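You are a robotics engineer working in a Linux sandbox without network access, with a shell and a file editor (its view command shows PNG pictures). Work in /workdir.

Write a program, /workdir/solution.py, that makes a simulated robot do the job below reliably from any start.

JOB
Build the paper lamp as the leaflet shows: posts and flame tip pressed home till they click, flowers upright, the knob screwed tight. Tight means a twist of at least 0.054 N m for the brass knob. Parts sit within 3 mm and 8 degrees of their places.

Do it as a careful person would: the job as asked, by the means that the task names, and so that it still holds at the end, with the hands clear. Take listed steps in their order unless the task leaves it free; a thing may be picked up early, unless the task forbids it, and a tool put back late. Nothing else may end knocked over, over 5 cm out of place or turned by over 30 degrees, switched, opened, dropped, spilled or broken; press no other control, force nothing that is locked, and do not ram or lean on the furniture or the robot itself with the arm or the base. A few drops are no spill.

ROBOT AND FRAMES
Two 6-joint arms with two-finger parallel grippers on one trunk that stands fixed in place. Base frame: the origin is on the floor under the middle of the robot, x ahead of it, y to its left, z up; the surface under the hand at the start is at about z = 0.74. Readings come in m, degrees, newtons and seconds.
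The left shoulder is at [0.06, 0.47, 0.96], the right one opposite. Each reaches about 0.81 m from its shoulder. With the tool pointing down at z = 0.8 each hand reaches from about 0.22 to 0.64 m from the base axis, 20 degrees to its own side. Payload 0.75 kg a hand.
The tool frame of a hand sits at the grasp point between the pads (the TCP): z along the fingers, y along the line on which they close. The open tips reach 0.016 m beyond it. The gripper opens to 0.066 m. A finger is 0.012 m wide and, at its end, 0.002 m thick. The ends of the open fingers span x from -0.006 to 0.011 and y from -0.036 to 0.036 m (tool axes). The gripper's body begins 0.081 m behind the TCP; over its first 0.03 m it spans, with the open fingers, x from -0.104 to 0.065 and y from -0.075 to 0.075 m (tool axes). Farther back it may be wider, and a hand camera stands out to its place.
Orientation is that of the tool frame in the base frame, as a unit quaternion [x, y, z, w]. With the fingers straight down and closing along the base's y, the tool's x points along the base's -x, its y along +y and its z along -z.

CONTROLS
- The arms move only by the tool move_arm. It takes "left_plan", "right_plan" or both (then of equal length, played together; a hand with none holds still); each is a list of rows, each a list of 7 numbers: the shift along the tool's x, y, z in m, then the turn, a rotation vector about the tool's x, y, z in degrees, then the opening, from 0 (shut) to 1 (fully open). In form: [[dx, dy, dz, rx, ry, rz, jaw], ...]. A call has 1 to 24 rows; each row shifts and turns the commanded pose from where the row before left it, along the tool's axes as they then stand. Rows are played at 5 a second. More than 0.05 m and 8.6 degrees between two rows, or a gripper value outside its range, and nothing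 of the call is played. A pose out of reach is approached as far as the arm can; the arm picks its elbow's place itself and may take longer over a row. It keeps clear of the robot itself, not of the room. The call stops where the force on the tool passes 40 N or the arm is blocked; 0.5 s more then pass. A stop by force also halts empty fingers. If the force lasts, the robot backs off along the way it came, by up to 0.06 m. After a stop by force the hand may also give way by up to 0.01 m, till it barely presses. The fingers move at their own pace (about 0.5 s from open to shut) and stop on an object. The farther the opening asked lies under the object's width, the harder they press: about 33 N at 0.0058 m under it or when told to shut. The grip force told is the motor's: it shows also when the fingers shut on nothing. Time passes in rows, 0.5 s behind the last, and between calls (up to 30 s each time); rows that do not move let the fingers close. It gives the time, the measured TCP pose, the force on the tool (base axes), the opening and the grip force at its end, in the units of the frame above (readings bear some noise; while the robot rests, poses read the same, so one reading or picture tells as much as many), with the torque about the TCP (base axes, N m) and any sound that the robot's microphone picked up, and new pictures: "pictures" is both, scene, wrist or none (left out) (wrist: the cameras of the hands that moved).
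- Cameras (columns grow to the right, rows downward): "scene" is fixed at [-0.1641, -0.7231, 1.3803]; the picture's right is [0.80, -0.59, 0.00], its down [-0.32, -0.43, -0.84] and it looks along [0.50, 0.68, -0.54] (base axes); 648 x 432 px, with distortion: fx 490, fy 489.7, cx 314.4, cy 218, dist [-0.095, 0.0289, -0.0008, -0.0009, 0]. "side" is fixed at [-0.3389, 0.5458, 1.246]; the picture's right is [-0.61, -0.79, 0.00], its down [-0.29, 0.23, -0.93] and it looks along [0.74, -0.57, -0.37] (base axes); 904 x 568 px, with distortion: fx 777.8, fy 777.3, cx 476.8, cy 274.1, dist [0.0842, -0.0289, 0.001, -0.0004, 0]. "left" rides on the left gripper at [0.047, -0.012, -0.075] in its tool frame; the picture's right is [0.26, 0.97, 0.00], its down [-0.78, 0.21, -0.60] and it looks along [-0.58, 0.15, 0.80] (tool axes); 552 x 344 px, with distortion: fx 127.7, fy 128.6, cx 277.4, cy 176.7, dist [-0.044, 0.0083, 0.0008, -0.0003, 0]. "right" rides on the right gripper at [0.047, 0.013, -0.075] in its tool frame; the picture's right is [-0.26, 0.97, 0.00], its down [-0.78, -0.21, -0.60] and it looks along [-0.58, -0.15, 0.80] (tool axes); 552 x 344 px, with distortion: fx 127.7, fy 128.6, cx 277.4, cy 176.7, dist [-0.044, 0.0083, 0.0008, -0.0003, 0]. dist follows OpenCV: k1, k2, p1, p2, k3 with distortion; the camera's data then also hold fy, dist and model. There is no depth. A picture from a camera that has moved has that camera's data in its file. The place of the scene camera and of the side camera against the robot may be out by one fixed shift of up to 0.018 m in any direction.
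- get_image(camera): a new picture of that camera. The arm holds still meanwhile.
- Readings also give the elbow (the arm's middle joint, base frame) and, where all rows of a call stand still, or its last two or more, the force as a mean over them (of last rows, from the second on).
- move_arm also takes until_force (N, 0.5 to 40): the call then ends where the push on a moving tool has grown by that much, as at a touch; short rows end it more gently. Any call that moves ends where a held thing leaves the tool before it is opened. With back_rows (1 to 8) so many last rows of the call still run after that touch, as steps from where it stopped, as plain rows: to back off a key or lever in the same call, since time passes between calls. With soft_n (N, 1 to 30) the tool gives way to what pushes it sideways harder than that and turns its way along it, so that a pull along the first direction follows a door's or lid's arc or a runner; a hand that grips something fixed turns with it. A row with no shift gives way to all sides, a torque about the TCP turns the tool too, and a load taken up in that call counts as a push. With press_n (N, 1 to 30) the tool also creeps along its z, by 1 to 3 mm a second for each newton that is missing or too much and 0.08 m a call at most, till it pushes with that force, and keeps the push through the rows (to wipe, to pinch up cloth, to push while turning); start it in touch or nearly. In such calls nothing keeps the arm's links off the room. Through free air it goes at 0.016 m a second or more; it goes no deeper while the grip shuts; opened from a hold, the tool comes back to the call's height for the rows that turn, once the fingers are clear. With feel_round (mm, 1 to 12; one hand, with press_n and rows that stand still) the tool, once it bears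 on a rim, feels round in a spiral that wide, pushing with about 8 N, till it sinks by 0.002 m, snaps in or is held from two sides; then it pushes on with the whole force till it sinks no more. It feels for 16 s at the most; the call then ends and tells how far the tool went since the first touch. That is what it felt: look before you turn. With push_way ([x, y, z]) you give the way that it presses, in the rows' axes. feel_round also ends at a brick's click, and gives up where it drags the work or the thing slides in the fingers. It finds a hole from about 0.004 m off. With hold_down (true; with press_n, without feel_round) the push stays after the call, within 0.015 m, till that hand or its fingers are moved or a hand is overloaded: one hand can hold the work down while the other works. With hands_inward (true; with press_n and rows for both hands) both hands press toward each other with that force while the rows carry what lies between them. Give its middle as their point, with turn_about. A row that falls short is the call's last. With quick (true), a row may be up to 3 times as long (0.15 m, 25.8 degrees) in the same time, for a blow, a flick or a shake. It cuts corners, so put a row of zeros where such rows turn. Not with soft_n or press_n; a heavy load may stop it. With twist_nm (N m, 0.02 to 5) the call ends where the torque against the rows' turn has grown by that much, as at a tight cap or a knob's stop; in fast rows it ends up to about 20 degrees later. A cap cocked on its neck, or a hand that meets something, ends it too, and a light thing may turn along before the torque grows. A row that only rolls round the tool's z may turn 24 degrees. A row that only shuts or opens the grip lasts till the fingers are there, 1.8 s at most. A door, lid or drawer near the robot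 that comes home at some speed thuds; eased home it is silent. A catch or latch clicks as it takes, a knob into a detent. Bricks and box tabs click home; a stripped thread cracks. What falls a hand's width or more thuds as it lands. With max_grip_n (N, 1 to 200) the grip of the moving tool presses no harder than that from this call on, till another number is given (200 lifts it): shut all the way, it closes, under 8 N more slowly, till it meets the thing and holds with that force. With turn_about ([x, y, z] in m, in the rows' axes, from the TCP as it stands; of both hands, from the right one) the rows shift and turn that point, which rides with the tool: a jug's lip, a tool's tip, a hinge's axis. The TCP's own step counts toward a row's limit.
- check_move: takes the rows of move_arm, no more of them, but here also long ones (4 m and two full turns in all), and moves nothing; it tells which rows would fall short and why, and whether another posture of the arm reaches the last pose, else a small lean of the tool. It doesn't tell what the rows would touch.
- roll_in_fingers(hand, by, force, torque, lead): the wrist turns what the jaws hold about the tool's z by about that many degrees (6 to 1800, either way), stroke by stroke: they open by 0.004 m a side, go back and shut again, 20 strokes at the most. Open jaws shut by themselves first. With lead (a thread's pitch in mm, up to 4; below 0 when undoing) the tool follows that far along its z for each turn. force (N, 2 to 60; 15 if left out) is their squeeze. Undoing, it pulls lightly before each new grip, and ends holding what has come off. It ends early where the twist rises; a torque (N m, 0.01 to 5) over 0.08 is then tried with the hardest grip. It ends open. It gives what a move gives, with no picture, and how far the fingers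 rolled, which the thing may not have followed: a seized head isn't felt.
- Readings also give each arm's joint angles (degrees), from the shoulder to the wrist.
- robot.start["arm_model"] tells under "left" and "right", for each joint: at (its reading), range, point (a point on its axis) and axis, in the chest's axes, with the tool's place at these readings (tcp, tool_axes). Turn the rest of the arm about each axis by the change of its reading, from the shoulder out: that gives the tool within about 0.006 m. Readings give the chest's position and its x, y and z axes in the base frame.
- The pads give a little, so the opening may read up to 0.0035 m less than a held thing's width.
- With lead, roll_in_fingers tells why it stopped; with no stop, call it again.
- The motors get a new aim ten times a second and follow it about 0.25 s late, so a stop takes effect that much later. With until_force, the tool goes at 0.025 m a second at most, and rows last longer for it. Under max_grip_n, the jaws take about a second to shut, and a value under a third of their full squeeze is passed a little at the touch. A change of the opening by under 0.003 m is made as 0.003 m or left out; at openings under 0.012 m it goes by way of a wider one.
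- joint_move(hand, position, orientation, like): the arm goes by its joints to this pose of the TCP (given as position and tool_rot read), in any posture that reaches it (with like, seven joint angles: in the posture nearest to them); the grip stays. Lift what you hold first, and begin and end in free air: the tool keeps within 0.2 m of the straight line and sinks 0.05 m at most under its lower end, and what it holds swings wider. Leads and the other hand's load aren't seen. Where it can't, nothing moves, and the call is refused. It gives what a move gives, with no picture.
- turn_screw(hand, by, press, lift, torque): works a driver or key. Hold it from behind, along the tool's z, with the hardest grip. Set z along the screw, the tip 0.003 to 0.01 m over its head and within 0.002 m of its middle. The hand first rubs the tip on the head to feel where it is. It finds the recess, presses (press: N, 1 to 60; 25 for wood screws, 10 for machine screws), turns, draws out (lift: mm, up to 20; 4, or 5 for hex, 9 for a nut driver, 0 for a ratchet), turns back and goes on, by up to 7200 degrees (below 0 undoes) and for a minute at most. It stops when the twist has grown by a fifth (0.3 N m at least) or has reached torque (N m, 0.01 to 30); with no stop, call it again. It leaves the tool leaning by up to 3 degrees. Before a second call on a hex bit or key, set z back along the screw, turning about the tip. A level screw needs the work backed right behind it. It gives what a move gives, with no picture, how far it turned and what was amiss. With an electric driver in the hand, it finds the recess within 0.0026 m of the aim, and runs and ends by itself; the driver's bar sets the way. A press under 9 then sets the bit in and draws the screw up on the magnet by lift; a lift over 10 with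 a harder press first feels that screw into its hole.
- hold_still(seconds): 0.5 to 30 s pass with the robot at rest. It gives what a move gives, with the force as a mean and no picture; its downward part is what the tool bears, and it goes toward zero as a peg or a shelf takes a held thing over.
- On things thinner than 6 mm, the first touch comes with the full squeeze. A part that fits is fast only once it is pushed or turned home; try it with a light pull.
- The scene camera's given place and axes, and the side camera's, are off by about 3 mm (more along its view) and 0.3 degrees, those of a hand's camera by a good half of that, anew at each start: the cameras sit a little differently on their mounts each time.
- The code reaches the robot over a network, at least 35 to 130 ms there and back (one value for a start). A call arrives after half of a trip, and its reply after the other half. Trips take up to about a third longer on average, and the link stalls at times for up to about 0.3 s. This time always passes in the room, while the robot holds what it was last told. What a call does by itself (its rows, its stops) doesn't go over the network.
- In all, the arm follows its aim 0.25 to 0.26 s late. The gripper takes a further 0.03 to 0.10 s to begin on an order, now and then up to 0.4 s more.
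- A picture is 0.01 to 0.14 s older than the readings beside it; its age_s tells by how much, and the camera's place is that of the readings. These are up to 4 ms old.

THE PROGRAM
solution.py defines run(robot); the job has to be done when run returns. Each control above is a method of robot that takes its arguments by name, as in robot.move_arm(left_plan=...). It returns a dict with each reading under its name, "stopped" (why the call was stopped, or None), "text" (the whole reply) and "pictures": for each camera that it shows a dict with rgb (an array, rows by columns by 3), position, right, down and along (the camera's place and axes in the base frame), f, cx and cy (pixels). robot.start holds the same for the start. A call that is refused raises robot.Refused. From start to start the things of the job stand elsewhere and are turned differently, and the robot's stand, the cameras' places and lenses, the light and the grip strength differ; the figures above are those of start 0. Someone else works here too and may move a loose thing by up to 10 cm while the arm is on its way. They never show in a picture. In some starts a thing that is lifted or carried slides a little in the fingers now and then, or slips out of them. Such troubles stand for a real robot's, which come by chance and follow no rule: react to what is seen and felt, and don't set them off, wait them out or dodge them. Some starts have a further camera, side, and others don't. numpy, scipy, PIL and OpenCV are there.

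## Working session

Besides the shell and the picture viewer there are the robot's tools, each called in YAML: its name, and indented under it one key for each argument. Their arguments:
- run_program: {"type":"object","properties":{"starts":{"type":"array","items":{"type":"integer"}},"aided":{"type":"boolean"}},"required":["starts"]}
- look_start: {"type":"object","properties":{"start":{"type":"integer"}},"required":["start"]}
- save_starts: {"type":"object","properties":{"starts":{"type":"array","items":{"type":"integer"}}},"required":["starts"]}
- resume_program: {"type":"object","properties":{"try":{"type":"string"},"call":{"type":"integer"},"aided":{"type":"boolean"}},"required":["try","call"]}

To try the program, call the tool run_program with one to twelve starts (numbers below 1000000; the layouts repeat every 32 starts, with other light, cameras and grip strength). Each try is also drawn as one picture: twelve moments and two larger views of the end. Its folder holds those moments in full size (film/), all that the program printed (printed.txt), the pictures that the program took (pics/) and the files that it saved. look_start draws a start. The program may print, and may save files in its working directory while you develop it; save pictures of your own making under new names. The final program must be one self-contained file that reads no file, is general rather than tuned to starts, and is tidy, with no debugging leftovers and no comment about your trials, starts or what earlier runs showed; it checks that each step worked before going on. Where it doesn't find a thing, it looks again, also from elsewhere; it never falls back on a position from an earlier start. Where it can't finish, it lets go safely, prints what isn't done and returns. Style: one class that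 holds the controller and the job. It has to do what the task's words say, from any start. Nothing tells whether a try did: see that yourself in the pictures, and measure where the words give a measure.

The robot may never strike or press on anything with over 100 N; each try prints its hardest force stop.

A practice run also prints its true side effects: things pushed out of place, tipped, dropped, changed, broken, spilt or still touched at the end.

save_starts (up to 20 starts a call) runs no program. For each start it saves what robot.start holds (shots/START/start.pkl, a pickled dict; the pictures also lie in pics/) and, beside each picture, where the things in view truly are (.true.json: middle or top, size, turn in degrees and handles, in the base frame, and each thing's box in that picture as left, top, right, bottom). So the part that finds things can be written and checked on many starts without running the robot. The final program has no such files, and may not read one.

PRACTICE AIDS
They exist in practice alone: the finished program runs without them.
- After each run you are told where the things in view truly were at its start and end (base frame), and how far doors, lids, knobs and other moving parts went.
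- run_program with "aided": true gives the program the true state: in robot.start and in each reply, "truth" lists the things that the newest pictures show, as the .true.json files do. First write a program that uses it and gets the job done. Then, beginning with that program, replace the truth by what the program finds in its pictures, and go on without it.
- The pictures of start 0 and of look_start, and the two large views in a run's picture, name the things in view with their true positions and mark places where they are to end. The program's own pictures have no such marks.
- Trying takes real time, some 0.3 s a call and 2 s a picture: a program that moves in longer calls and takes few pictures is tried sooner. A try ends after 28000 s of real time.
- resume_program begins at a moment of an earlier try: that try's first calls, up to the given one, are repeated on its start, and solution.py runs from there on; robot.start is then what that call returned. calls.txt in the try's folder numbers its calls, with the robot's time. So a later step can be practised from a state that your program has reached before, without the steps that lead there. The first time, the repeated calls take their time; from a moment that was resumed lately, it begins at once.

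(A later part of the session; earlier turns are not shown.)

View /workdir/pics/a.png

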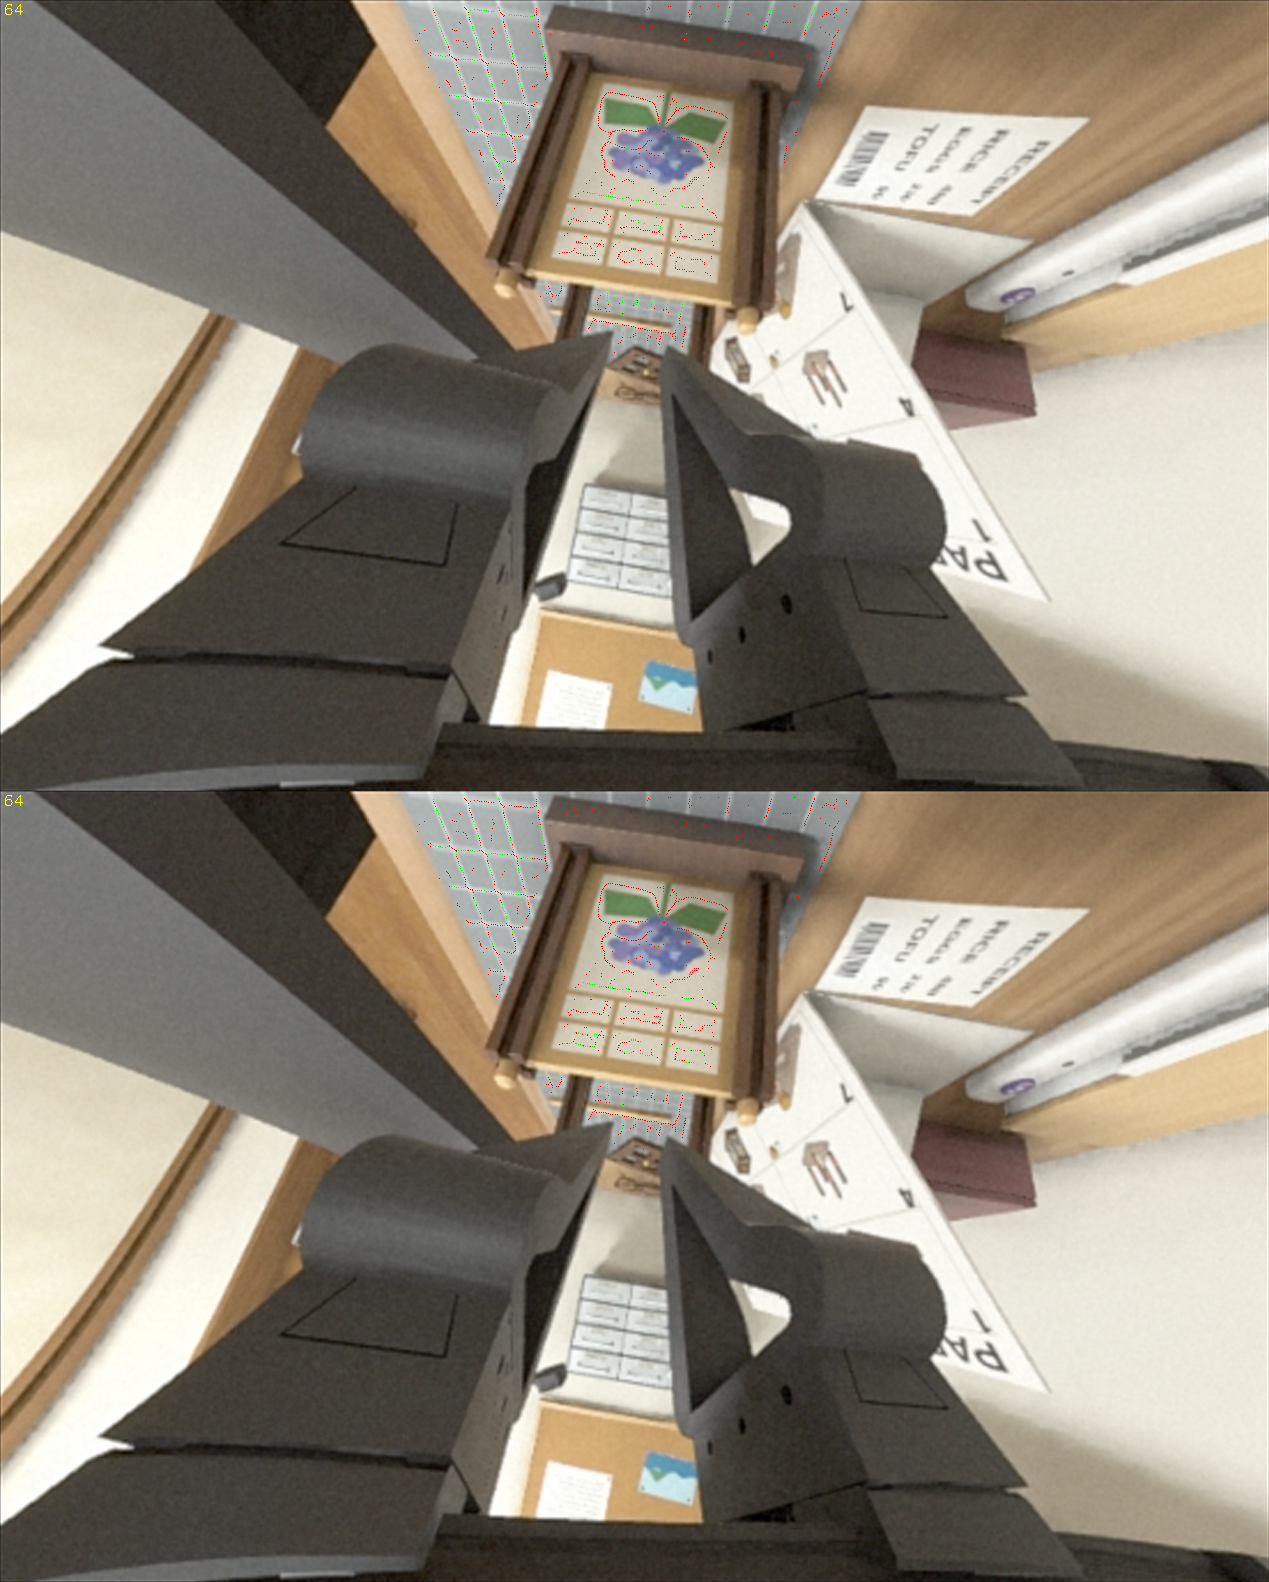

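```bash
cd /workdir && wc -l src/*.py && cat build.py && cat src/10_head.py src/20_geom.py src/30_camera.py
```

```text
    50 src/10_head.py
   123 src/20_geom.py
   149 src/30_camera.py
   243 src/40_shape.py
    78 src/50_parts.py
   115 src/55_find.py
    50 src/57_holds.py
   286 src/60_arm.py
   104 src/70_see.py
   280 src/80_handle.py
   318 src/82_insert.py
   173 src/85_job.py
    11 src/90_run.py
  1980 total
import glob,sys
src=''.join(open(f).read() for f in sorted(glob.glob('/workdir/src/*.py')))
open('/workdir/dev/core.py','w').write(src)
if len(sys.argv)>1 and sys.argv[1]=='final': open('/workdir/solution.py','w').write(src)
elif len(sys.argv)>1: open('/workdir/solution.py','w').write(src+'\n\n'+open('/workdir/dev/hooks.py').read()+'\n\n'+open(f'/workdir/dev/{sys.argv[1]}.py').read())
compile(src,'core','exec')
"""Builds the paper lamp of the leaflet with two soft-jointed arms.

The hand cameras find their true poses on the grid of the craft board, which
calibrates the arms. Parts are found by fitting edge models to the pictures.
The right arm assembles; the left arm feeds it and watches the insertions.
"""
import contextlib
import functools
import itertools
from types import SimpleNamespace as Record

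import cv2
import numpy as np
from scipy.spatial import ConvexHull
from scipy.spatial.distance import cdist
from scipy.spatial.transform import Rotation

rad, deg, norm = np.radians, np.degrees, np.linalg.norm
X, Y, Z = np.eye(3)

# The arms (m, rad, N m / rad).
SHOULDER = {"left": np.array([0.06, 0.47, 0.96]), "right": np.array([0.06, -0.47, 0.96])}
MIRROR = {"left": -1.0, "right": 1.0}
UPPER_ARM, FOREARM, HAND = 0.30585, 0.3, 0.1997
ELBOW_BEND = np.arctan2(0.05955, 0.3)
JOINT_LOW = rad([-170, -100, 22, -170, -100, -170])
JOINT_HIGH = rad([170, 68, 170, 170, 120, 170])
STIFFNESS = np.array([43.0, 265.0, 227.0, 78.0, 37.0, 10.4])
LINK_WEIGHTS = 9.81 * np.array([0.8, 0.85, 0.9])
SAG = rad([0.0, -0.138, -0.108, -0.556, -0.357, 0.0])
DEAD_BAND = rad([0.146, 0.177, 0.43, 0.176, 0.207, 0.184])
BAND_GROWTH = rad([0.0, 0.086, 0.0, 0.1, 0.04, 0.0])
FULL_OPENING = 0.066
MODEL_SCATTER = np.diag(np.r_[[0.0006] * 3, rad([0.15] * 3)] ** 2)

# A finger, from its inner tip's plane outward: two convex bodies and its outline as the hand camera sees it.
FINGER_BODIES = [1e-3 * np.array(corners) for corners in (
    [(x, y, 16) for x in (-0.6, 9.3) for y in (0, 1.6)]
    + [(20.4, 21, -35), (23, 5, -40), (-23.7, 6.3, -50), (-20, 6, -59), (-22, 25, -59), (24, 25, -59)],
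    [(x, y, z) for x, z in ((22, -42), (28.5, -47.5), (31, -54), (20, -82), (-20, -82), (-20, -58)) for y in (5.5, 26)])]
FINGER_OUTLINE = 1e-3 * np.array([[(-2.4, 0.5, 10.7), (-22.5, 6.0, -46.7)], [(2, 0, 16), (7, 0, 16)],
                                  [(9.6, 2.2, 14.5), (14.3, 10.3, -7)]])

# The board's frame has the base frame's axes and heights; its origin is under the lamp base's place on the mat.
DESK_Z, MAT_Z, GRID = 0.74, 0.748, 0.02
MAT_MIDDLE, MAT_HALF = np.array([-0.035, 0.0]), np.array([0.12, 0.44])
DESK_EDGE = -0.19
BLOOM = 0.3  # how far, in pixels, bright areas may spread over their edges
SURVEY = {"right": [(-0.07, -0.1), (-0.06, -0.3), (-0.03, -0.4), (-0.02, -0.15), (-0.1, 0.0)],
          "left": [(-0.1, 0.15), (-0.1, 0.33), (0.0, 0.36), (-0.1, 0.2), (-0.1, 0.03)]}


# Poses are 4 x 4 matrices; a twist is a shift and a rotation vector.

def pose(position=(0, 0, 0), rotation=np.eye(3)):
    out = np.eye(4)
    out[:3, :3], out[:3, 3] = rotation, position
    return out


def inverse(a):
    return pose(-a[:3, :3].T @ a[:3, 3], a[:3, :3].T)


def apply(a, points):
    return np.asarray(points, float) @ a[:3, :3].T + a[:3, 3]


def turn(vector):
    angle = norm(vector)
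    if angle < 1e-12:
        return np.eye(3)
    x, y, z = np.asarray(vector) / angle
    k = np.array([[0, -z, y], [z, 0, -x], [-y, x, 0]])
    return np.eye(3) + np.sin(angle) * k + (1 - np.cos(angle)) * k @ k


def unit(v):
    return v / norm(v, axis=-1, keepdims=True)


def wrap(angle, period=2 * np.pi):
    return (angle + period / 2) % period - period / 2


def twisted(a, twist):
    """The pose shifted, and turned about its own origin, in base axes."""
    return pose(a[:3, 3] + twist[:3], turn(twist[3:]) @ a[:3, :3])


def twist_between(a, b):
    return np.r_[b[:3, 3] - a[:3, 3], Rotation.from_matrix(b[:3, :3] @ a[:3, :3].T).as_rotvec()]


def shifted(a, shift):
    return pose(a[:3, 3] + shift, a[:3, :3])


def heading(a):
    return np.arctan2(a[1, 0], a[0, 0])


def tool_pose(position, azimuth=0.0, tilt=0.0):
    """Fingers down, then tilted toward the azimuth (degrees); the camera trails."""
    return pose(position, turn(Z * rad(azimuth)) @ turn(-Y * rad(tilt)) @ np.diag([-1.0, 1.0, -1.0]))


def chain(side, q):
    """The tool's pose, the joints' axes and a point on each axis."""
    s, shoulder = MIRROR[side], SHOULDER[side]
    waist = turn(Z * s * q[0])
    elbow = shoulder + waist @ turn(Y * (q[1] + ELBOW_BEND))[:, 2] * UPPER_ARM
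    fore = waist @ turn(Y * (q[1] + q[2]))
    wrist = elbow + fore[:, 2] * FOREARM
    rolled = fore @ turn(Z * s * q[3])
    tool = rolled @ turn(Y * q[4]) @ turn(Z * s * q[5])
    axes = np.array([s * Z, waist[:, 1], waist[:, 1], s * fore[:, 2], rolled[:, 1], s * tool[:, 2]])
    return pose(wrist + tool[:, 2] * HAND, tool), axes, np.array([shoulder, shoulder, elbow, wrist, wrist, wrist])


def jacobian(side, q, point=None):
    tool, axes, origins = chain(side, q)
    point = tool[:3, 3] if point is None else point
    return np.vstack([np.cross(axes, point - origins).T, axes.T])


def joints_for(side, tool):
    """The elbow-up joint angles for a tool pose, or None where it is out of reach."""
    s = MIRROR[side]
    wrist = tool[:3, 3] - tool[:3, 2] * HAND - SHOULDER[side]
    reach = norm(wrist)
    if not 0.1 < reach < UPPER_ARM + FOREARM - 1e-4:
        return None
    azimuth, slope = np.arctan2(wrist[1], wrist[0]), np.arctan2(norm(wrist[:2]), wrist[2])
    upper = slope - np.arccos((UPPER_ARM ** 2 + reach ** 2 - FOREARM ** 2) / (2 * UPPER_ARM * reach))
    fore = slope + np.arccos((FOREARM ** 2 + reach ** 2 - UPPER_ARM ** 2) / (2 * FOREARM * reach))
    m = (turn(Z * azimuth) @ turn(Y * fore)).T @ tool[:3, :3]
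    return np.array([s * azimuth, upper - ELBOW_BEND, fore - upper + ELBOW_BEND, s * np.arctan2(m[1, 2], m[0, 2]),
                     np.arccos(np.clip(m[2, 2], -1, 1)), s * np.arctan2(m[2, 1], -m[2, 0])])


def joints_near(side, q, tool, trust):
    """Joint angles q, refined by a reading of the tool's pose that has this trust per m and per rad."""
    weight = np.repeat(trust, 3)
    for _ in range(2):
        slope, miss = jacobian(side, q) * weight[:, None], twist_between(chain(side, q)[0], tool) * weight
        q = q + np.linalg.solve(slope.T @ slope + np.eye(6) * 1e6, slope.T @ miss)
    return q


def dead_band(side, q):
    """The middle and the half width of the lead that each joint needs; both grow with the weight it bears."""
    tool, axes, origins = chain(side, q)
    centres = [(origins[0] + origins[2]) / 2, (origins[2] + origins[3]) / 2, origins[3] + 0.09 * tool[:3, 2]]
    load = np.zeros(6)
    for centre, weight, count in zip(centres, LINK_WEIGHTS, (2, 4, 6)):
        load[:count] += (axes * np.cross(centre - origins, -Z * weight)).sum(1)[:count]
    return SAG * load, DEAD_BAND + BAND_GROWTH * np.abs(load)


@functools.lru_cache(None)
def hand_spheres(opening):
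    """Rows of centre and radius that fill the hand, in its tool frame, with a margin that grows toward the wrist."""
    along = np.linspace(0, 1, 13)[:, None] ** 1.7
    finger = np.vstack([np.array([tip, 1.2, 14.8, 1.4]) * (1 - along) + np.array([root, 15.5, -55, 10.5]) * along
                        for tip, root in ((0.6, -13), (8.1, 21))] + [(-8, 16, -72, 13), (8, 16, -72, 13)])
    finger[:, 1] += 500 * opening
    body = [np.linspace((x, -64, -90, 14), (x, 64, -90, 14), 9) for x in (-9, 13)]
    body += [[(54, y, -82, 17), (40, y, -98, 14), (-88, y, -118, 24), (-60, y, -118, 24)] for y in (-10, 10)]
    body.append(np.linspace((0, 0, -122, 34), (0, 0, -200, 38), 4))
    balls = 1e-3 * np.vstack([finger, finger * [1, -1, 1, 1], *body])
    balls[:, 3] += 0.04 * (0.015 - balls[:, 2])
    return balls


# A view is a picture with its lens and the camera's pose.

def make_view(picture):
    u, _, vt = np.linalg.svd(np.c_[picture["right"], picture["down"], picture["along"]])
    rgb = np.asarray(picture["rgb"], np.float32)
    return Record(rgb=rgb, soft=cv2.GaussianBlur(rgb, (0, 0), 0.6) + 14, pose=pose(picture["position"], u @ vt),
                  focal=np.array([picture["f"], picture.get("fy", picture["f"])]),
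                  centre=np.array([picture["cx"], picture["cy"]]), lens=np.array(picture.get("dist", [0.0] * 5), float),
                  size=np.array(rgb.shape[1::-1]), free=np.ones(rgb.shape[:2], np.float32), blockers=[],
                  grey=np.full(3, 128.0))


def distort(lens, xy):
    k1, k2, p1, p2, k3 = lens
    x, y = xy[..., 0], xy[..., 1]
    r = x * x + y * y
    gain = 1 + r * (k1 + r * (k2 + r * k3))
    return np.stack([x * gain + 2 * p1 * x * y + p2 * (r + 2 * x * x),
                     y * gain + 2 * p2 * x * y + p1 * (r + 2 * y * y)], -1)


def project(view, points, camera=None):
    local = apply(inverse(view.pose if camera is None else camera), points)
    xy = local[..., :2] / np.maximum(local[..., 2:], 1e-4)
    limit = 1.25 * norm(view.size / 2 / view.focal)
    xy = xy * np.minimum(1, limit / np.maximum(norm(xy, axis=-1, keepdims=True), 1e-9))
    return distort(view.lens, xy) * view.focal + view.centre


def rays(view, pixels):
    """Unit rays in the camera's axes."""
    goal = (np.asarray(pixels, float) - view.centre) / view.focal
    xy = goal.copy()
    for _ in range(16):
        xy += 0.6 * (goal - distort(view.lens, xy))
    return unit(np.concatenate([xy, np.ones_like(xy[..., :1])], -1))


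def at_height(camera, directions, height):
    world = directions @ camera[:3, :3].T
    return camera[:3, 3] + world * (height - camera[2, 3]) / np.minimum(world[..., 2:], -1e-3)


def sample(image, pixels, border=cv2.BORDER_REPLICATE):
    flat = np.asarray(pixels, np.float32).reshape(-1, 2)
    grid = np.pad(flat, ((0, -len(flat) % 512 + 512), (0, 0))).reshape(-1, 512, 2)
    out = cv2.remap(image, grid[..., 0], grid[..., 1], cv2.INTER_LINEAR, borderMode=border)
    return out.reshape(-1, *image.shape[2:])[:len(flat)].reshape(*np.shape(pixels)[:-1], *image.shape[2:])


def in_sight(view, pixels):
    return sample(view.free, pixels, cv2.BORDER_CONSTANT) > 0.99


def past_fingers(view, eye, opening):
    """The mask of the pixels that a hand's own fingers leave free; eye is the camera in the tool frame."""
    pixels = np.stack(np.meshgrid(*(np.arange(0.5, size, 2) for size in view.size)), -1)
    ways = (rays(view, pixels) @ eye[:3, :3].T).astype(np.float32)
    free = ways[..., 2] > 0.03
    for corners, side in itertools.product(FINGER_BODIES, (-1, 1)):
        planes = ConvexHull((corners + Y * opening / 2) * [1, side, 1]).equations
        rate = ways @ planes[:, :3].T.astype(np.float32)
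        reach = (0.0007 - planes[:, 3] - planes[:, :3] @ eye[:3, 3]) / np.where(rate == 0, 1e-9, rate)
        free &= np.where(rate < 0, reach, 0).max(-1) > np.where(rate > 0, reach, 1).min(-1)
    return cv2.resize(free.astype(np.float32), tuple(view.size))


def grid_marks(view):
    """Points on thin pale lines: their rays, the normals of the lines' planes, a pixel's angle."""
    smooth = cv2.GaussianBlur(np.log(view.rgb.mean(2) + 12), (0, 0), 1.1)
    gx, gy, xx, yy, xy = (cv2.Sobel(smooth, cv2.CV_32F, a, b) / c
                          for a, b, c in ((1, 0, 8), (0, 1, 8), (2, 0, 4), (0, 2, 4), (1, 1, 4)))
    mean, spread = (xx + yy) / 2, np.hypot((xx - yy) / 2, xy)
    crest = mean - spread
    colour = cv2.GaussianBlur(view.rgb, (0, 0), 1.5)
    found = (crest < -0.004) & (np.abs(mean + spread) < -0.45 * crest) & (colour.mean(2) > 35)
    found &= (np.ptp(colour, axis=2) < 0.25 * (colour.max(2) + 8)) & (view.free > 0.99)
    found[:3] = found[-3:] = found[:, :3] = found[:, -3:] = False
    row, column = np.nonzero(found)
    skew, stretch = (cv2.GaussianBlur(a * (crest < 0), (0, 0), 1.5)[found] for a in (xy, xx - yy))
    angle = 0.5 * np.arctan2(-2 * skew, -stretch)
    across = np.c_[np.cos(angle), np.sin(angle)]
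    step = across * (-(np.c_[gx[found], gy[found]] * across).sum(1) / crest[found])[:, None]
    near = (np.abs(step) < 0.6).all(1)
    pixels, across = (np.c_[column, row] + step)[near], across[near]
    ray = rays(view, pixels)
    normal = unit(np.cross(ray, rays(view, pixels + across[:, ::-1] * [1, -1])))
    return Record(ray=ray, normal=normal, pixel=np.abs((rays(view, pixels + across) * normal).sum(1)))


def over_mat(marks, camera, margin):
    place = at_height(camera, marks.ray, MAT_Z)[:, :2] - MAT_MIDDLE
    return (np.abs(place) < MAT_HALF + margin).all(1) & (marks.ray @ camera[2, :3] < -0.2)


def grid_guesses(marks, camera, pivot, span):
    """Camera poses, turned about the pivot by up to span degrees, in which the marks repeat like the grid."""
    normal, ray = marks.normal @ camera[:3, :3].T, marks.ray @ camera[:3, :3].T
    use = over_mat(marks, camera, 0.03) & (np.abs(normal[:, :2]).min(1) < 0.25) & (ray[:, 2] < -0.45)
    use = np.nonzero(use)[0][::max(1, use.sum() // 1200)]
    if len(use) < 30:
        return []
    family = np.abs(normal[use, 0]) < np.abs(normal[use, 1])
    steps = rad(np.linspace(-span, span, 2 * int(np.ceil(span / 1.6)) + 1))
    tries = np.array(list(itertools.product(steps, repeat=3)))
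    turns = Rotation.from_rotvec(tries[norm(tries, axis=1) <= 1.15 * rad(span)]).as_matrix()
    places = pivot + turns @ (camera[:3, 3] - pivot)
    turned = np.einsum("gij,nj->gni", turns, ray[use])
    bins, extent, spectra = 2048, 12.0, []
    for axis in (0, 1):
        part = turned[:, family == axis]
        index = np.round(part[..., axis] / -part[..., 2] / extent * bins).astype(int) % bins
        counts = np.bincount((index + bins * np.arange(len(turns))[:, None]).ravel(), minlength=bins * len(turns))
        spectra.append(np.fft.rfft(counts.reshape(-1, bins), axis=1)[:, :400])
    heights = MAT_Z + np.arange(400) / extent * GRID
    score = (np.abs(spectra[0]) + np.abs(spectra[1])) * (np.abs(heights - places[:, 2:]) < 0.002 * span + 0.004)
    guesses = []
    for g in np.argsort(-score.max(1))[:3]:
        k = score[g].argmax()
        place = MAT_MIDDLE + np.angle([spectra[0][g, k], spectra[1][g, k]]) / (2 * np.pi) * GRID
        place = places[g, :2] + wrap(place - places[g, :2], GRID)
        guesses.append(pose([*place, heights[k]], turns[g] @ camera[:3, :3]))
    return guesses


def fit_grid(marks, camera, prior=None, scales=(2.5, 1.5, 1.0, 0.7, 0.5, 0.4, 0.4)):
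    """Refines a camera pose on the grid; prior is a pose and its information matrix."""
    mean, weight = prior or (camera, np.diag([1e2] * 3 + [1.0] * 3))
    for scale in scales:
        normal = marks.normal @ camera[:3, :3].T
        use = over_mat(marks, camera, -0.006) & (np.abs(normal[:, :2]).min(1) < 0.12)
        axis = (np.abs(normal[use, 0]) < np.abs(normal[use, 1])).astype(int)
        each, eye = np.arange(len(axis)), camera[:3, 3]
        ray, point = marks.ray[use] @ camera[:3, :3].T, at_height(camera, marks.ray[use], MAT_Z)
        to_line = np.zeros((len(axis), 3))
        to_line[each, axis] = point[each, axis] - wrap(point[each, axis] - MAT_MIDDLE[axis], GRID) - eye[axis]
        to_line[:, 2] = MAT_Z - eye[2]
        plane = np.cross(np.eye(3)[1 - axis], unit(to_line)) / marks.pixel[use, None]
        error, slope = (plane * ray).sum(1), np.c_[plane / norm(point - eye, axis=1)[:, None], np.cross(ray, plane)]
        resolved = GRID * np.abs(slope[each, axis]) > 3.5
        trust = 0.5 * resolved / (1 + (error / scale) ** 2) ** 2
        information = slope.T @ (slope * trust[:, None])
        pull = weight @ twist_between(camera, mean) - slope.T @ (trust * error)
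        camera = twisted(camera, np.linalg.solve(information + weight, pull))
    hits = (np.abs(error) < 0.7) & resolved
    return Record(pose=camera, hits=int(hits.sum()), share=hits.sum() / max(resolved.sum(), 1), points=point[hits],
                  information=information)
```

```bash
cd /workdir && cat src/40_shape.py src/50_parts.py
```

```text
# A shape is a set of blocks (boxes or upright cylinders) less its holes, with its edges.

def box(x, y, z, at=(0, 0)):
    return Record(low=np.array([x[0] + at[0], y[0] + at[1], z[0]]), round=False,
                  high=np.array([x[1] + at[0], y[1] + at[1], z[1]]))


def prism(width, z, at=(0, 0)):
    return box((-width / 2, width / 2), (-width / 2, width / 2), z, at)


def cylinder(width, z):
    block = prism(width, z)
    block.round = True
    return block


def contains(blocks, points):
    inside = np.zeros(points.shape[:-1], bool)
    for block in blocks:
        within = ((points > block.low) & (points < block.high)).all(-1)
        inside |= within & (norm(points[..., :2], axis=-1) < block.high[0]) if block.round else within
    return inside


def make_shape(solids, holes=(), profile=(), gap=0.002, warm=True):
    """Edges are the boxes' creases, and the outline of a (radius, height) profile turned about z."""
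    points, tangents = [np.zeros((0, 3))], [np.zeros((0, 3))]
    boxes = [b for b in (*solids, *holes) if not b.round]
    for axis in range(3):
        a, b = (axis + 1) % 3, (axis + 2) % 3
        corners = itertools.product(*({c for block in boxes for c in (block.low[k], block.high[k])} for k in (a, b)))
        cuts = sorted({c for block in boxes for c in (block.low[axis], block.high[axis])})
        counts = [(p, q, max(1, round((q - p) / gap))) for p, q in zip(cuts, cuts[1:]) if q - p > 0.4 * gap]
        along = np.array([p + (q - p) * (i + 0.5) / n for p, q, n in counts for i in range(n)])
        for corner in corners:
            line = np.zeros((len(along), 3))
            line[:, axis], line[:, [a, b]] = along, corner
            around = line[:, None] + 1e-5 * np.array(
                [i * np.eye(3)[a] + j * np.eye(3)[b] for i in (-1, 1) for j in (-1, 1)])
            filled = contains([s for s in solids if not s.round], around) & ~contains(holes, around)
            points.append(line[filled.sum(1) % 2 == 1])
            tangents.append(np.tile(np.eye(3)[axis], (len(points[-1]), 1)))
    profile = np.array(profile, float).reshape(-1, 2)
    steps = unit(np.diff(profile, axis=0))
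    for (radius, height), before, after in zip(profile[1:], steps, steps[1:]):
        if before @ after < 0.6:
            angle = np.linspace(0, 2 * np.pi, int(2 * np.pi * radius / gap) + 4, endpoint=False)
            points.append(np.c_[radius * np.cos(angle), radius * np.sin(angle), np.full_like(angle, height)])
            tangents.append(np.c_[-np.sin(angle), np.cos(angle), 0 * angle])
    flanks = [(*(p + (q - p) * (i + 0.5) / n), *step) for p, q, step in zip(profile, profile[1:], steps)
              if abs(step[1]) > 0.1 for n in [max(1, round(norm(q - p) / gap))] for i in range(n)]
    low, high = np.min([s.low for s in solids], 0), np.max([s.high for s in solids], 0)
    skin = [(r * np.cos(a), r * np.sin(a), h) for r, h in profile for a in rad(np.arange(0, 360, 30))]
    for block in (s for s in solids if not s.round):
        grid = np.array(list(itertools.product(*(np.linspace(p, q, int((q - p) / 0.02) + 2)
                                                 for p, q in zip(block.low, block.high)))))
        skin += list(grid[((grid == block.low) | (grid == block.high)).any(1)])
    return Record(solids=list(solids), holes=list(holes), points=np.vstack(points), tangents=np.vstack(tangents),
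                  flanks=np.array(flanks).reshape(-1, 4), low=low, high=high, middle=(low + high) / 2, warm=warm,
                  skin=np.array(skin))


def outline(shape, eye):
    """Edge points and their directions as seen from the eye, all in the shape's frame."""
    radius, height, outward, upward = shape.flanks.T
    cosine = (radius - outward / upward * (height - eye[2])) / max(norm(eye[:2]), 1e-6)
    radius, height, outward, upward, cosine = (np.tile(a[np.abs(cosine) < 1], 2)
                                               for a in (radius, height, outward, upward, cosine))
    angle = np.arctan2(eye[1], eye[0]) + np.arccos(cosine) * np.repeat([1, -1], len(cosine) // 2)
    c, s = np.cos(angle), np.sin(angle)
    return (np.vstack([shape.points, np.c_[radius * c, radius * s, height]]),
            np.vstack([shape.tangents, np.c_[outward * c, outward * s, upward]]))


def passage(block, eye, steps, grow):
    """Where the lines eye + t * step enter and leave a block."""
    steps = np.where(np.abs(steps) < 1e-9, 1e-9, steps)
    near, far = (block.low - grow - eye) / steps, (block.high + grow - eye) / steps
    enter, leave = np.minimum(near, far).max(1), np.maximum(near, far).min(1)
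    if block.round:
        a, b = (steps[:, :2] ** 2).sum(1), steps[:, :2] @ eye[:2]
        root = np.sqrt(np.maximum(b * b - a * (eye[:2] @ eye[:2] - (block.high[0] + grow) ** 2), 0))
        enter, leave = np.maximum(enter, (-b - root) / a), np.minimum(leave, (-b + root) / a)
    return enter, leave


def hidden(shape, eye, points, grow=-2e-5):
    """Which points the shape hides from the eye."""
    steps = points - eye
    out = np.zeros(len(points), bool)
    enter, leave = passage(Record(low=shape.low, high=shape.high, round=False), eye, steps, grow)
    some = np.nonzero(np.maximum(enter, 0) < np.minimum(leave, 1))[0]
    if len(some):
        holes = [passage(hole, eye, steps[some], -grow) for hole in shape.holes]
        for solid in shape.solids:
            enter, leave = passage(solid, eye, steps[some], grow)
            enter, leave = np.maximum(enter, 0), np.minimum(leave, 1)
            blocked = enter < leave
            for first, last in holes:
                blocked &= (first > enter) | (last < leave)
            out[some] |= blocked
    return out


def distance(shape, points):
    """How far points lie outside a shape's solids."""
    nearest = np.inf
    for block in shape.solids:
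        local = points - (block.low + block.high) / 2
        over = np.abs(local) - (block.high - block.low) / 2
        if block.round:
            over = np.stack([norm(local[..., :2], axis=-1) - block.high[0], over[..., 2]], -1)
        nearest = np.minimum(nearest, norm(np.maximum(over, 0), axis=-1) + np.minimum(over.max(-1), 0))
    return nearest


def unblocked(view, points, things):
    """Which points are in the picture and behind none of the things."""
    seen = in_sight(view, project(view, points))
    for thing in things:
        local = inverse(thing.pose)
        seen &= ~hidden(thing.shape, apply(local, view.pose[:3, 3]), apply(local, points), thing.grow)
    return seen


def visible_edges(view, group):
    """The edge points of a group of things that a view shows: places, directions, whether on warm wood."""
    names = [thing.name for thing in group]
    others, found = [thing for thing in view.blockers if thing.name not in names], []
    for thing in group:
        eye = apply(inverse(thing.pose), view.pose[:3, 3])
        points, tangents = outline(thing.shape, eye)
        seen = ~hidden(thing.shape, eye, points)
        points, tangents = apply(thing.pose, points[seen]), tangents[seen] @ thing.pose[:3, :3].T
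        seen = unblocked(view, points, others + [other for other in group if other is not thing])
        found.append((points[seen], tangents[seen], np.full(seen.sum(), thing.shape.warm)))
    return [np.concatenate(column) for column in zip(*found)]


def edge_profiles(view, points, tangents, warm, pivot, reach):
    """For each edge point: how a twist about the pivot moves it, and the picture's edge strength across it."""
    pixels = project(view, points)
    gain = np.stack([(project(view, points + 1e-5 * axis) - pixels) / 1e-5 for axis in np.eye(3)], -1)
    along = np.einsum("nij,nj->ni", gain, tangents)
    length = np.maximum(norm(along, axis=1), 1e-9)
    along /= length[:, None]
    across = along[:, ::-1] * [1, -1]
    shift = np.einsum("ni,nij->nj", across, gain)
    line = pixels[:, None] + across[:, None] * np.arange(-reach - 1.5, reach + 1.6, 0.5)[:, None]
    colour = sum(sample(view.soft, line + k * along[:, None]) for k in (-1, 0, 1)) / 3
    slope = (colour[:, 4:-2] - colour[:, 2:-4]) * 2 / (colour[:, 6:] + colour[:, :-6])
    grey = slope.mean(-1)
    strength = np.sqrt(grey ** 2 + 1.5 * ((slope - grey[..., None]) ** 2).sum(-1))
    warmth = np.log(colour[..., 0] / colour[..., 2] * view.grey[2] / view.grey[0])
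    gate = np.where(warm[:, None], np.clip((np.maximum(warmth[:, 6:], warmth[:, :-6]) - 0.1) / 0.12, 0.1, 1), 1)
    gate = gate * in_sight(view, line[:, 3:-3])
    return Record(slope=np.c_[shift, np.cross(points - pivot, shift)], strength=strength, sign=np.sign(grey),
                  step=norm(colour[:, 4:-2] - colour[:, 2:-4], axis=-1), score=gate * strength / (strength + 0.06),
                  weight=np.minimum(length * 0.001, 1))


def nearest_edges(edges, width):
    """The offset in pixels of the likeliest edge on each profile, its score, and its brighter side."""
    s = edges.step
    offsets = (np.arange(s.shape[1]) - s.shape[1] // 2) * 0.5
    merit = (edges.score * np.sqrt(edges.strength) * np.exp(-0.5 * (offsets / width) ** 2))[:, 1:-1]
    merit = merit * (s[:, 1:-1] >= s[:, :-2]) * (s[:, 1:-1] > s[:, 2:])
    each, k = np.arange(len(s)), merit.argmax(1) + 1
    left, middle, right = s[each, k - 1], s[each, k], s[each, k + 1]
    fine = np.clip(0.25 * (left - right) / np.minimum(left - 2 * middle + right, -1e-9), -0.25, 0.25)
    return offsets[k] + fine, edges.score[each, k] * (merit.max(1) > 0), edges.sign[each, k]


def best_shift(edges, slope):
    """A random search, from coarse to fine, for the amounts that lay the profiles' middles on edges."""
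    every = max(1, len(slope) // 400)
    score = (edges.score * edges.weight[:, None])[::every].astype(np.float32)
    slope, rng, size = slope[::every].astype(np.float32), np.random.default_rng(0), slope.shape[1]
    tries, spread = np.vstack([np.zeros(size), rng.normal(size=(2000, size))]), 1.0
    for blur in (3.0, 2.0, 1.2, 0.8, 0.5):
        table = cv2.GaussianBlur(score, (15, 1), blur)
        table -= table.mean(1, keepdims=True)
        index = np.clip(2 * tries.astype(np.float32) @ slope.T + table.shape[1] / 2, 0, table.shape[1] - 1)
        merit = table[np.arange(len(table)), index.astype(int)].mean(1) - 0.002 * (tries ** 2).sum(1)
        best, spread = tries[np.argsort(-merit)[:30]], spread * 0.55
        noise = rng.normal(size=(750, size)) * spread * rng.uniform(0.1, 1, (750, 1))
        tries = np.vstack([best, np.repeat(best, 25, 0) + noise])
    return best[0]


def fit_edges(views, group, freedom, pivot=None):
    """Fits a rigid group of things to the views; the columns of freedom are the twists it may be off by."""
    pivot = group[0].pose[:3, 3] if pivot is None else pivot

    def motion(amount):
        return twisted(pose(pivot), freedom @ amount) @ pose(-pivot)

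    def gather(amount, reach):
        moved = [copy_at(thing, motion(amount) @ thing.pose) for thing in group]
        edges = [vars(edge_profiles(view, *visible_edges(view, moved), pivot, reach)) for view in views]
        edges = Record(**{key: np.concatenate([each[key] for each in edges]) for key in edges[0]})
        return edges, edges.slope @ freedom

    amount = np.zeros(freedom.shape[1])
    failed = Record(motion=np.eye(4), pose=group[0].pose, quality=0.0, count=0, amount=amount, sigma=amount + 1, bloom=0)
    edges, slope = gather(amount, 1)
    if len(slope) < 8:
        return failed
    reach = min(np.ceil(2.5 * np.percentile(norm(slope, axis=1), 90)) + 2, 24)
    amount = best_shift(*gather(amount, reach))
    for width, scale in ((1.5, 1.0), (1.0, 0.6), (0.8, 0.45)):
        edges, slope = gather(amount, 3)
        if len(slope) < 8:
            return failed
        offset, score, brighter = nearest_edges(edges, width)
        slope = np.c_[slope, BLOOM * brighter]
        step = np.zeros(slope.shape[1])
        for _ in range(4):
            trust = 2 * edges.weight * score ** 2 / (1 + ((offset - slope @ step) / scale) ** 2) ** 2
            information = slope.T @ (slope * trust[:, None]) + np.eye(len(step))
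            step = np.linalg.solve(information, slope.T @ (trust * offset) - np.r_[amount, 0])
        amount = amount + step[:-1]
    matched = (np.abs(offset - slope @ step) < 0.8) & (score > 0.25)
    return Record(motion=motion(amount), pose=motion(amount) @ group[0].pose, amount=amount,
                  quality=float(edges.weight @ matched / edges.weight.sum()), count=int(matched.sum()),
                  sigma=np.sqrt(np.diag(np.linalg.inv(information)))[:-1], bloom=step[-1] * BLOOM)


def leeway(shift, tilt, spin, axes=np.eye(3)):
    """Twists along and about the given axes: shifts in m, tilts (about x and y) and spin (about z) in degrees."""
    sizes = np.r_[np.broadcast_to(shift, 3), rad(np.broadcast_to(tilt, 2)), rad(spin)]
    return (np.kron(np.eye(2), axes) * sizes)[:, sizes > 0]


def make_thing(name, shape, place=None, grow=-2e-5):
    return Record(name=name, shape=shape, pose=place, grow=grow, sure=False, clicked=False)


def copy_at(thing, place):
    return make_thing(thing.name, thing.shape, place, thing.grow)


# The parts. Each has its origin in the middle of its underside and z up.

def turned(profile, warm=True):
    """A shape turned from a (radius, height) profile."""
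    solids = [cylinder(2 * min(a[0], b[0]) + abs(a[0] - b[0]) * 0.5 - 2e-4, (a[1], b[1]))
              for a, b in zip(profile, profile[1:]) if b[1] > a[1]]
    return make_shape(solids, [], profile, 0.0015, warm)


CORNERS = [(0.05 * i, 0.05 * j) for i in (-1, 1) for j in (-1, 1)]
BASE_TOP, SOCKET_DEPTH, POST_TOP, GROOVE = 0.022, 0.013, 0.145, 0.0024
BASE = make_shape([prism(0.1316, (0, 0.0218)), cylinder(0.0492, (0, 0.0284))],
                  [prism(0.0169, (BASE_TOP - SOCKET_DEPTH, 0.03), at) for at in CORNERS]
                  + [cylinder(0.0395, (0.0218, 0.03))],
                  [(0.03, 0.022), (0.0248, 0.022), (0.0248, 0.0285), (0.0195, 0.0285), (0.0195, 0.022), (0, 0.022)])
POST = make_shape([prism(0.016, (0, POST_TOP)), cylinder(0.0078, (0, 0.154))],
                  [box(*pair, (0.0123, 0.146)) for side in ((0.0046, 0.009), (-0.009, -0.0046))
                   for pair in ((side, (-GROOVE, GROOVE)), ((-GROOVE, GROOVE), side))],
                  [(0.004, POST_TOP), (0.004, 0.154), (0.003, 0.155), (0, 0.155)])
PANE = make_shape([box((-0.045, 0.045), (-0.002, 0.002), (0, 0.13))],
                  [box((-0.0351, 0.0351), face, (0.007, 0.123)) for face in ((-0.003, -0.0019), (0.0019, 0.003))])
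PANE_CORNERS = np.array([-0.045 * X, 0.045 * X])
LID = make_shape([prism(0.128, (0, 0.01)), cylinder(0.0058, (0, 0.02))],
                 [prism(0.0098, (-0.001, 0.011), at) for at in CORNERS]
                 + [prism(0.033, (-0.001, 0.011), 0.49 * np.array(at)) for at in CORNERS],
                 [(0.003, 0.01), (0.003, 0.02), (0, 0.02)])
CANDLE = turned([(0, 0), (0.019, 0), (0.019, 0.0414), (0.0034, 0.0414), (0.0034, 0.049), (0, 0.049)], warm=False)
FLAME = turned([(0, 0), (0.008, 0), (0.008, 0.0095), (0.0089, 0.015), (0.006, 0.025), (0.0005, 0.035), (0, 0.035)])
KNOB = turned([(0, 0), (0.0086, 0), (0.0086, 0.012), (0.0138, 0.012), (0.0138, 0.0208), (0, 0.0208)])

# The board with its rack and rails, the room round it, and a hand as it blocks a view.
RACK = box((-0.04, 0.07), (0.11, 0.305), (MAT_Z, 0.776))
BOARD = make_shape([RACK] + [box((-0.15, 0.045), (y - 0.005, y + 0.005), (MAT_Z, 0.758)) for y in (-0.23, -0.15)])
ROOM = Record(solids=[box((DESK_EDGE, 0.6), (-0.9, 0.9), (0.6, DESK_Z)),
                      box(*np.c_[MAT_MIDDLE - MAT_HALF, MAT_MIDDLE + MAT_HALF], (0.6, MAT_Z)),
                      box((0.1, 0.6), (-0.9, 0.9), (0.6, 0.78)), box((0.17, 0.6), (-0.9, 0.9), (0.6, 0.9)),
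                      box((0.12, 0.6), (-0.5, 0), (0.6, 0.86)), box((0.15, 0.6), (-0.5, 0), (0.6, 1.01)),
                      box((DESK_EDGE, 0.6), (0.47, 0.9), (0.6, 0.87)), box((DESK_EDGE, 0.6), (-0.9, -0.56), (0.6, 0.8)),
                      box((-0.12, 0.6), (-0.9, -0.68), (0.97, 1.3)), box((0.25, 0.6), (-0.9, 0.9), (0.6, 2))])
TRUNK = Record(solids=[box((-0.5, 0.178), (-0.62, 0.62), (0, 0.836))])
PEDESTAL = Record(solids=[cylinder(0.31, (-0.3, -0.11)), cylinder(0.22, (-0.3, 0.04))])


def hand_shape(opening):
    blocks = [box((-0.02, 0.025), (-0.075, 0.075), (-0.1, -0.075)), box((-0.105, 0.068), (-0.024, 0.024), (-0.14, -0.068)),
              prism(0.075, (-0.5, -0.1))]
    for depth, side in itertools.product(np.arange(0.008, 0.095, 0.008), (-1, 1)):
        size = min(depth, 0.07)
        across = sorted(side * (opening / 2 + np.array([0.0, 0.002 + 0.35 * size])))
        blocks.append(box((-0.001 - 0.33 * size, 0.01 + 0.3 * size), across, (0.016 - depth, 0.024 - depth)))
    return Record(solids=blocks, holes=[], low=np.array([-0.105, -0.075, -0.5]), high=np.array([0.068, 0.075, 0.016]))


def finger_edges(opening):
    """The outline of both fingers, as a shape without a body."""
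    lines = np.vstack([(FINGER_OUTLINE + Y * opening / 2) * [1, side, 1] for side in (-1, 1)])
    counts = np.ceil(norm(lines[:, 1] - lines[:, 0], axis=1) / 0.002).astype(int)
    return Record(points=np.vstack([np.linspace(*line, n) for line, n in zip(lines, counts)]),
                  tangents=np.repeat(unit(lines[:, 1] - lines[:, 0]), counts, 0), flanks=np.zeros((0, 4)),
                  solids=[], holes=[], low=np.zeros(3), high=np.zeros(3), warm=False)


def board_likeness(view, shifts):
    """How well warm wood and grey mat in a view match the board's plan, for each shift of the camera."""
    points = np.array([(x, y, MAT_Z) for x in np.arange(-0.18, 0.1, 0.01) for y in np.arange(-0.455, 0.46, 0.014)])
    warm = (np.abs(points[:, :2] - MAT_MIDDLE) > MAT_HALF).any(1)
    points[warm, 2] = DESK_Z
    for block in (*BOARD.solids, prism(0.132, (0, MAT_Z + BASE_TOP))):
        on = ((points[:, :2] > block.low[:2]) & (points[:, :2] < block.high[:2])).all(1)
        points[on, 2], warm[on] = block.high[2], True
    pixels = project(view, points - np.asarray(shifts)[:, None])
    colour = sample(view.soft, pixels)
    weight = in_sight(view, pixels) * (colour.mean(-1) > 60) + 1e-6
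    warmth = np.log(colour[..., 0] / colour[..., 2])
    a, b = (c - (c * weight).sum(1, keepdims=True) / weight.sum(1, keepdims=True) for c in (warmth, warm + 0 * warmth))
    return (a * b * weight).sum(1) / np.sqrt((a * a * weight).sum(1) * len(points) + 1e-9)
```

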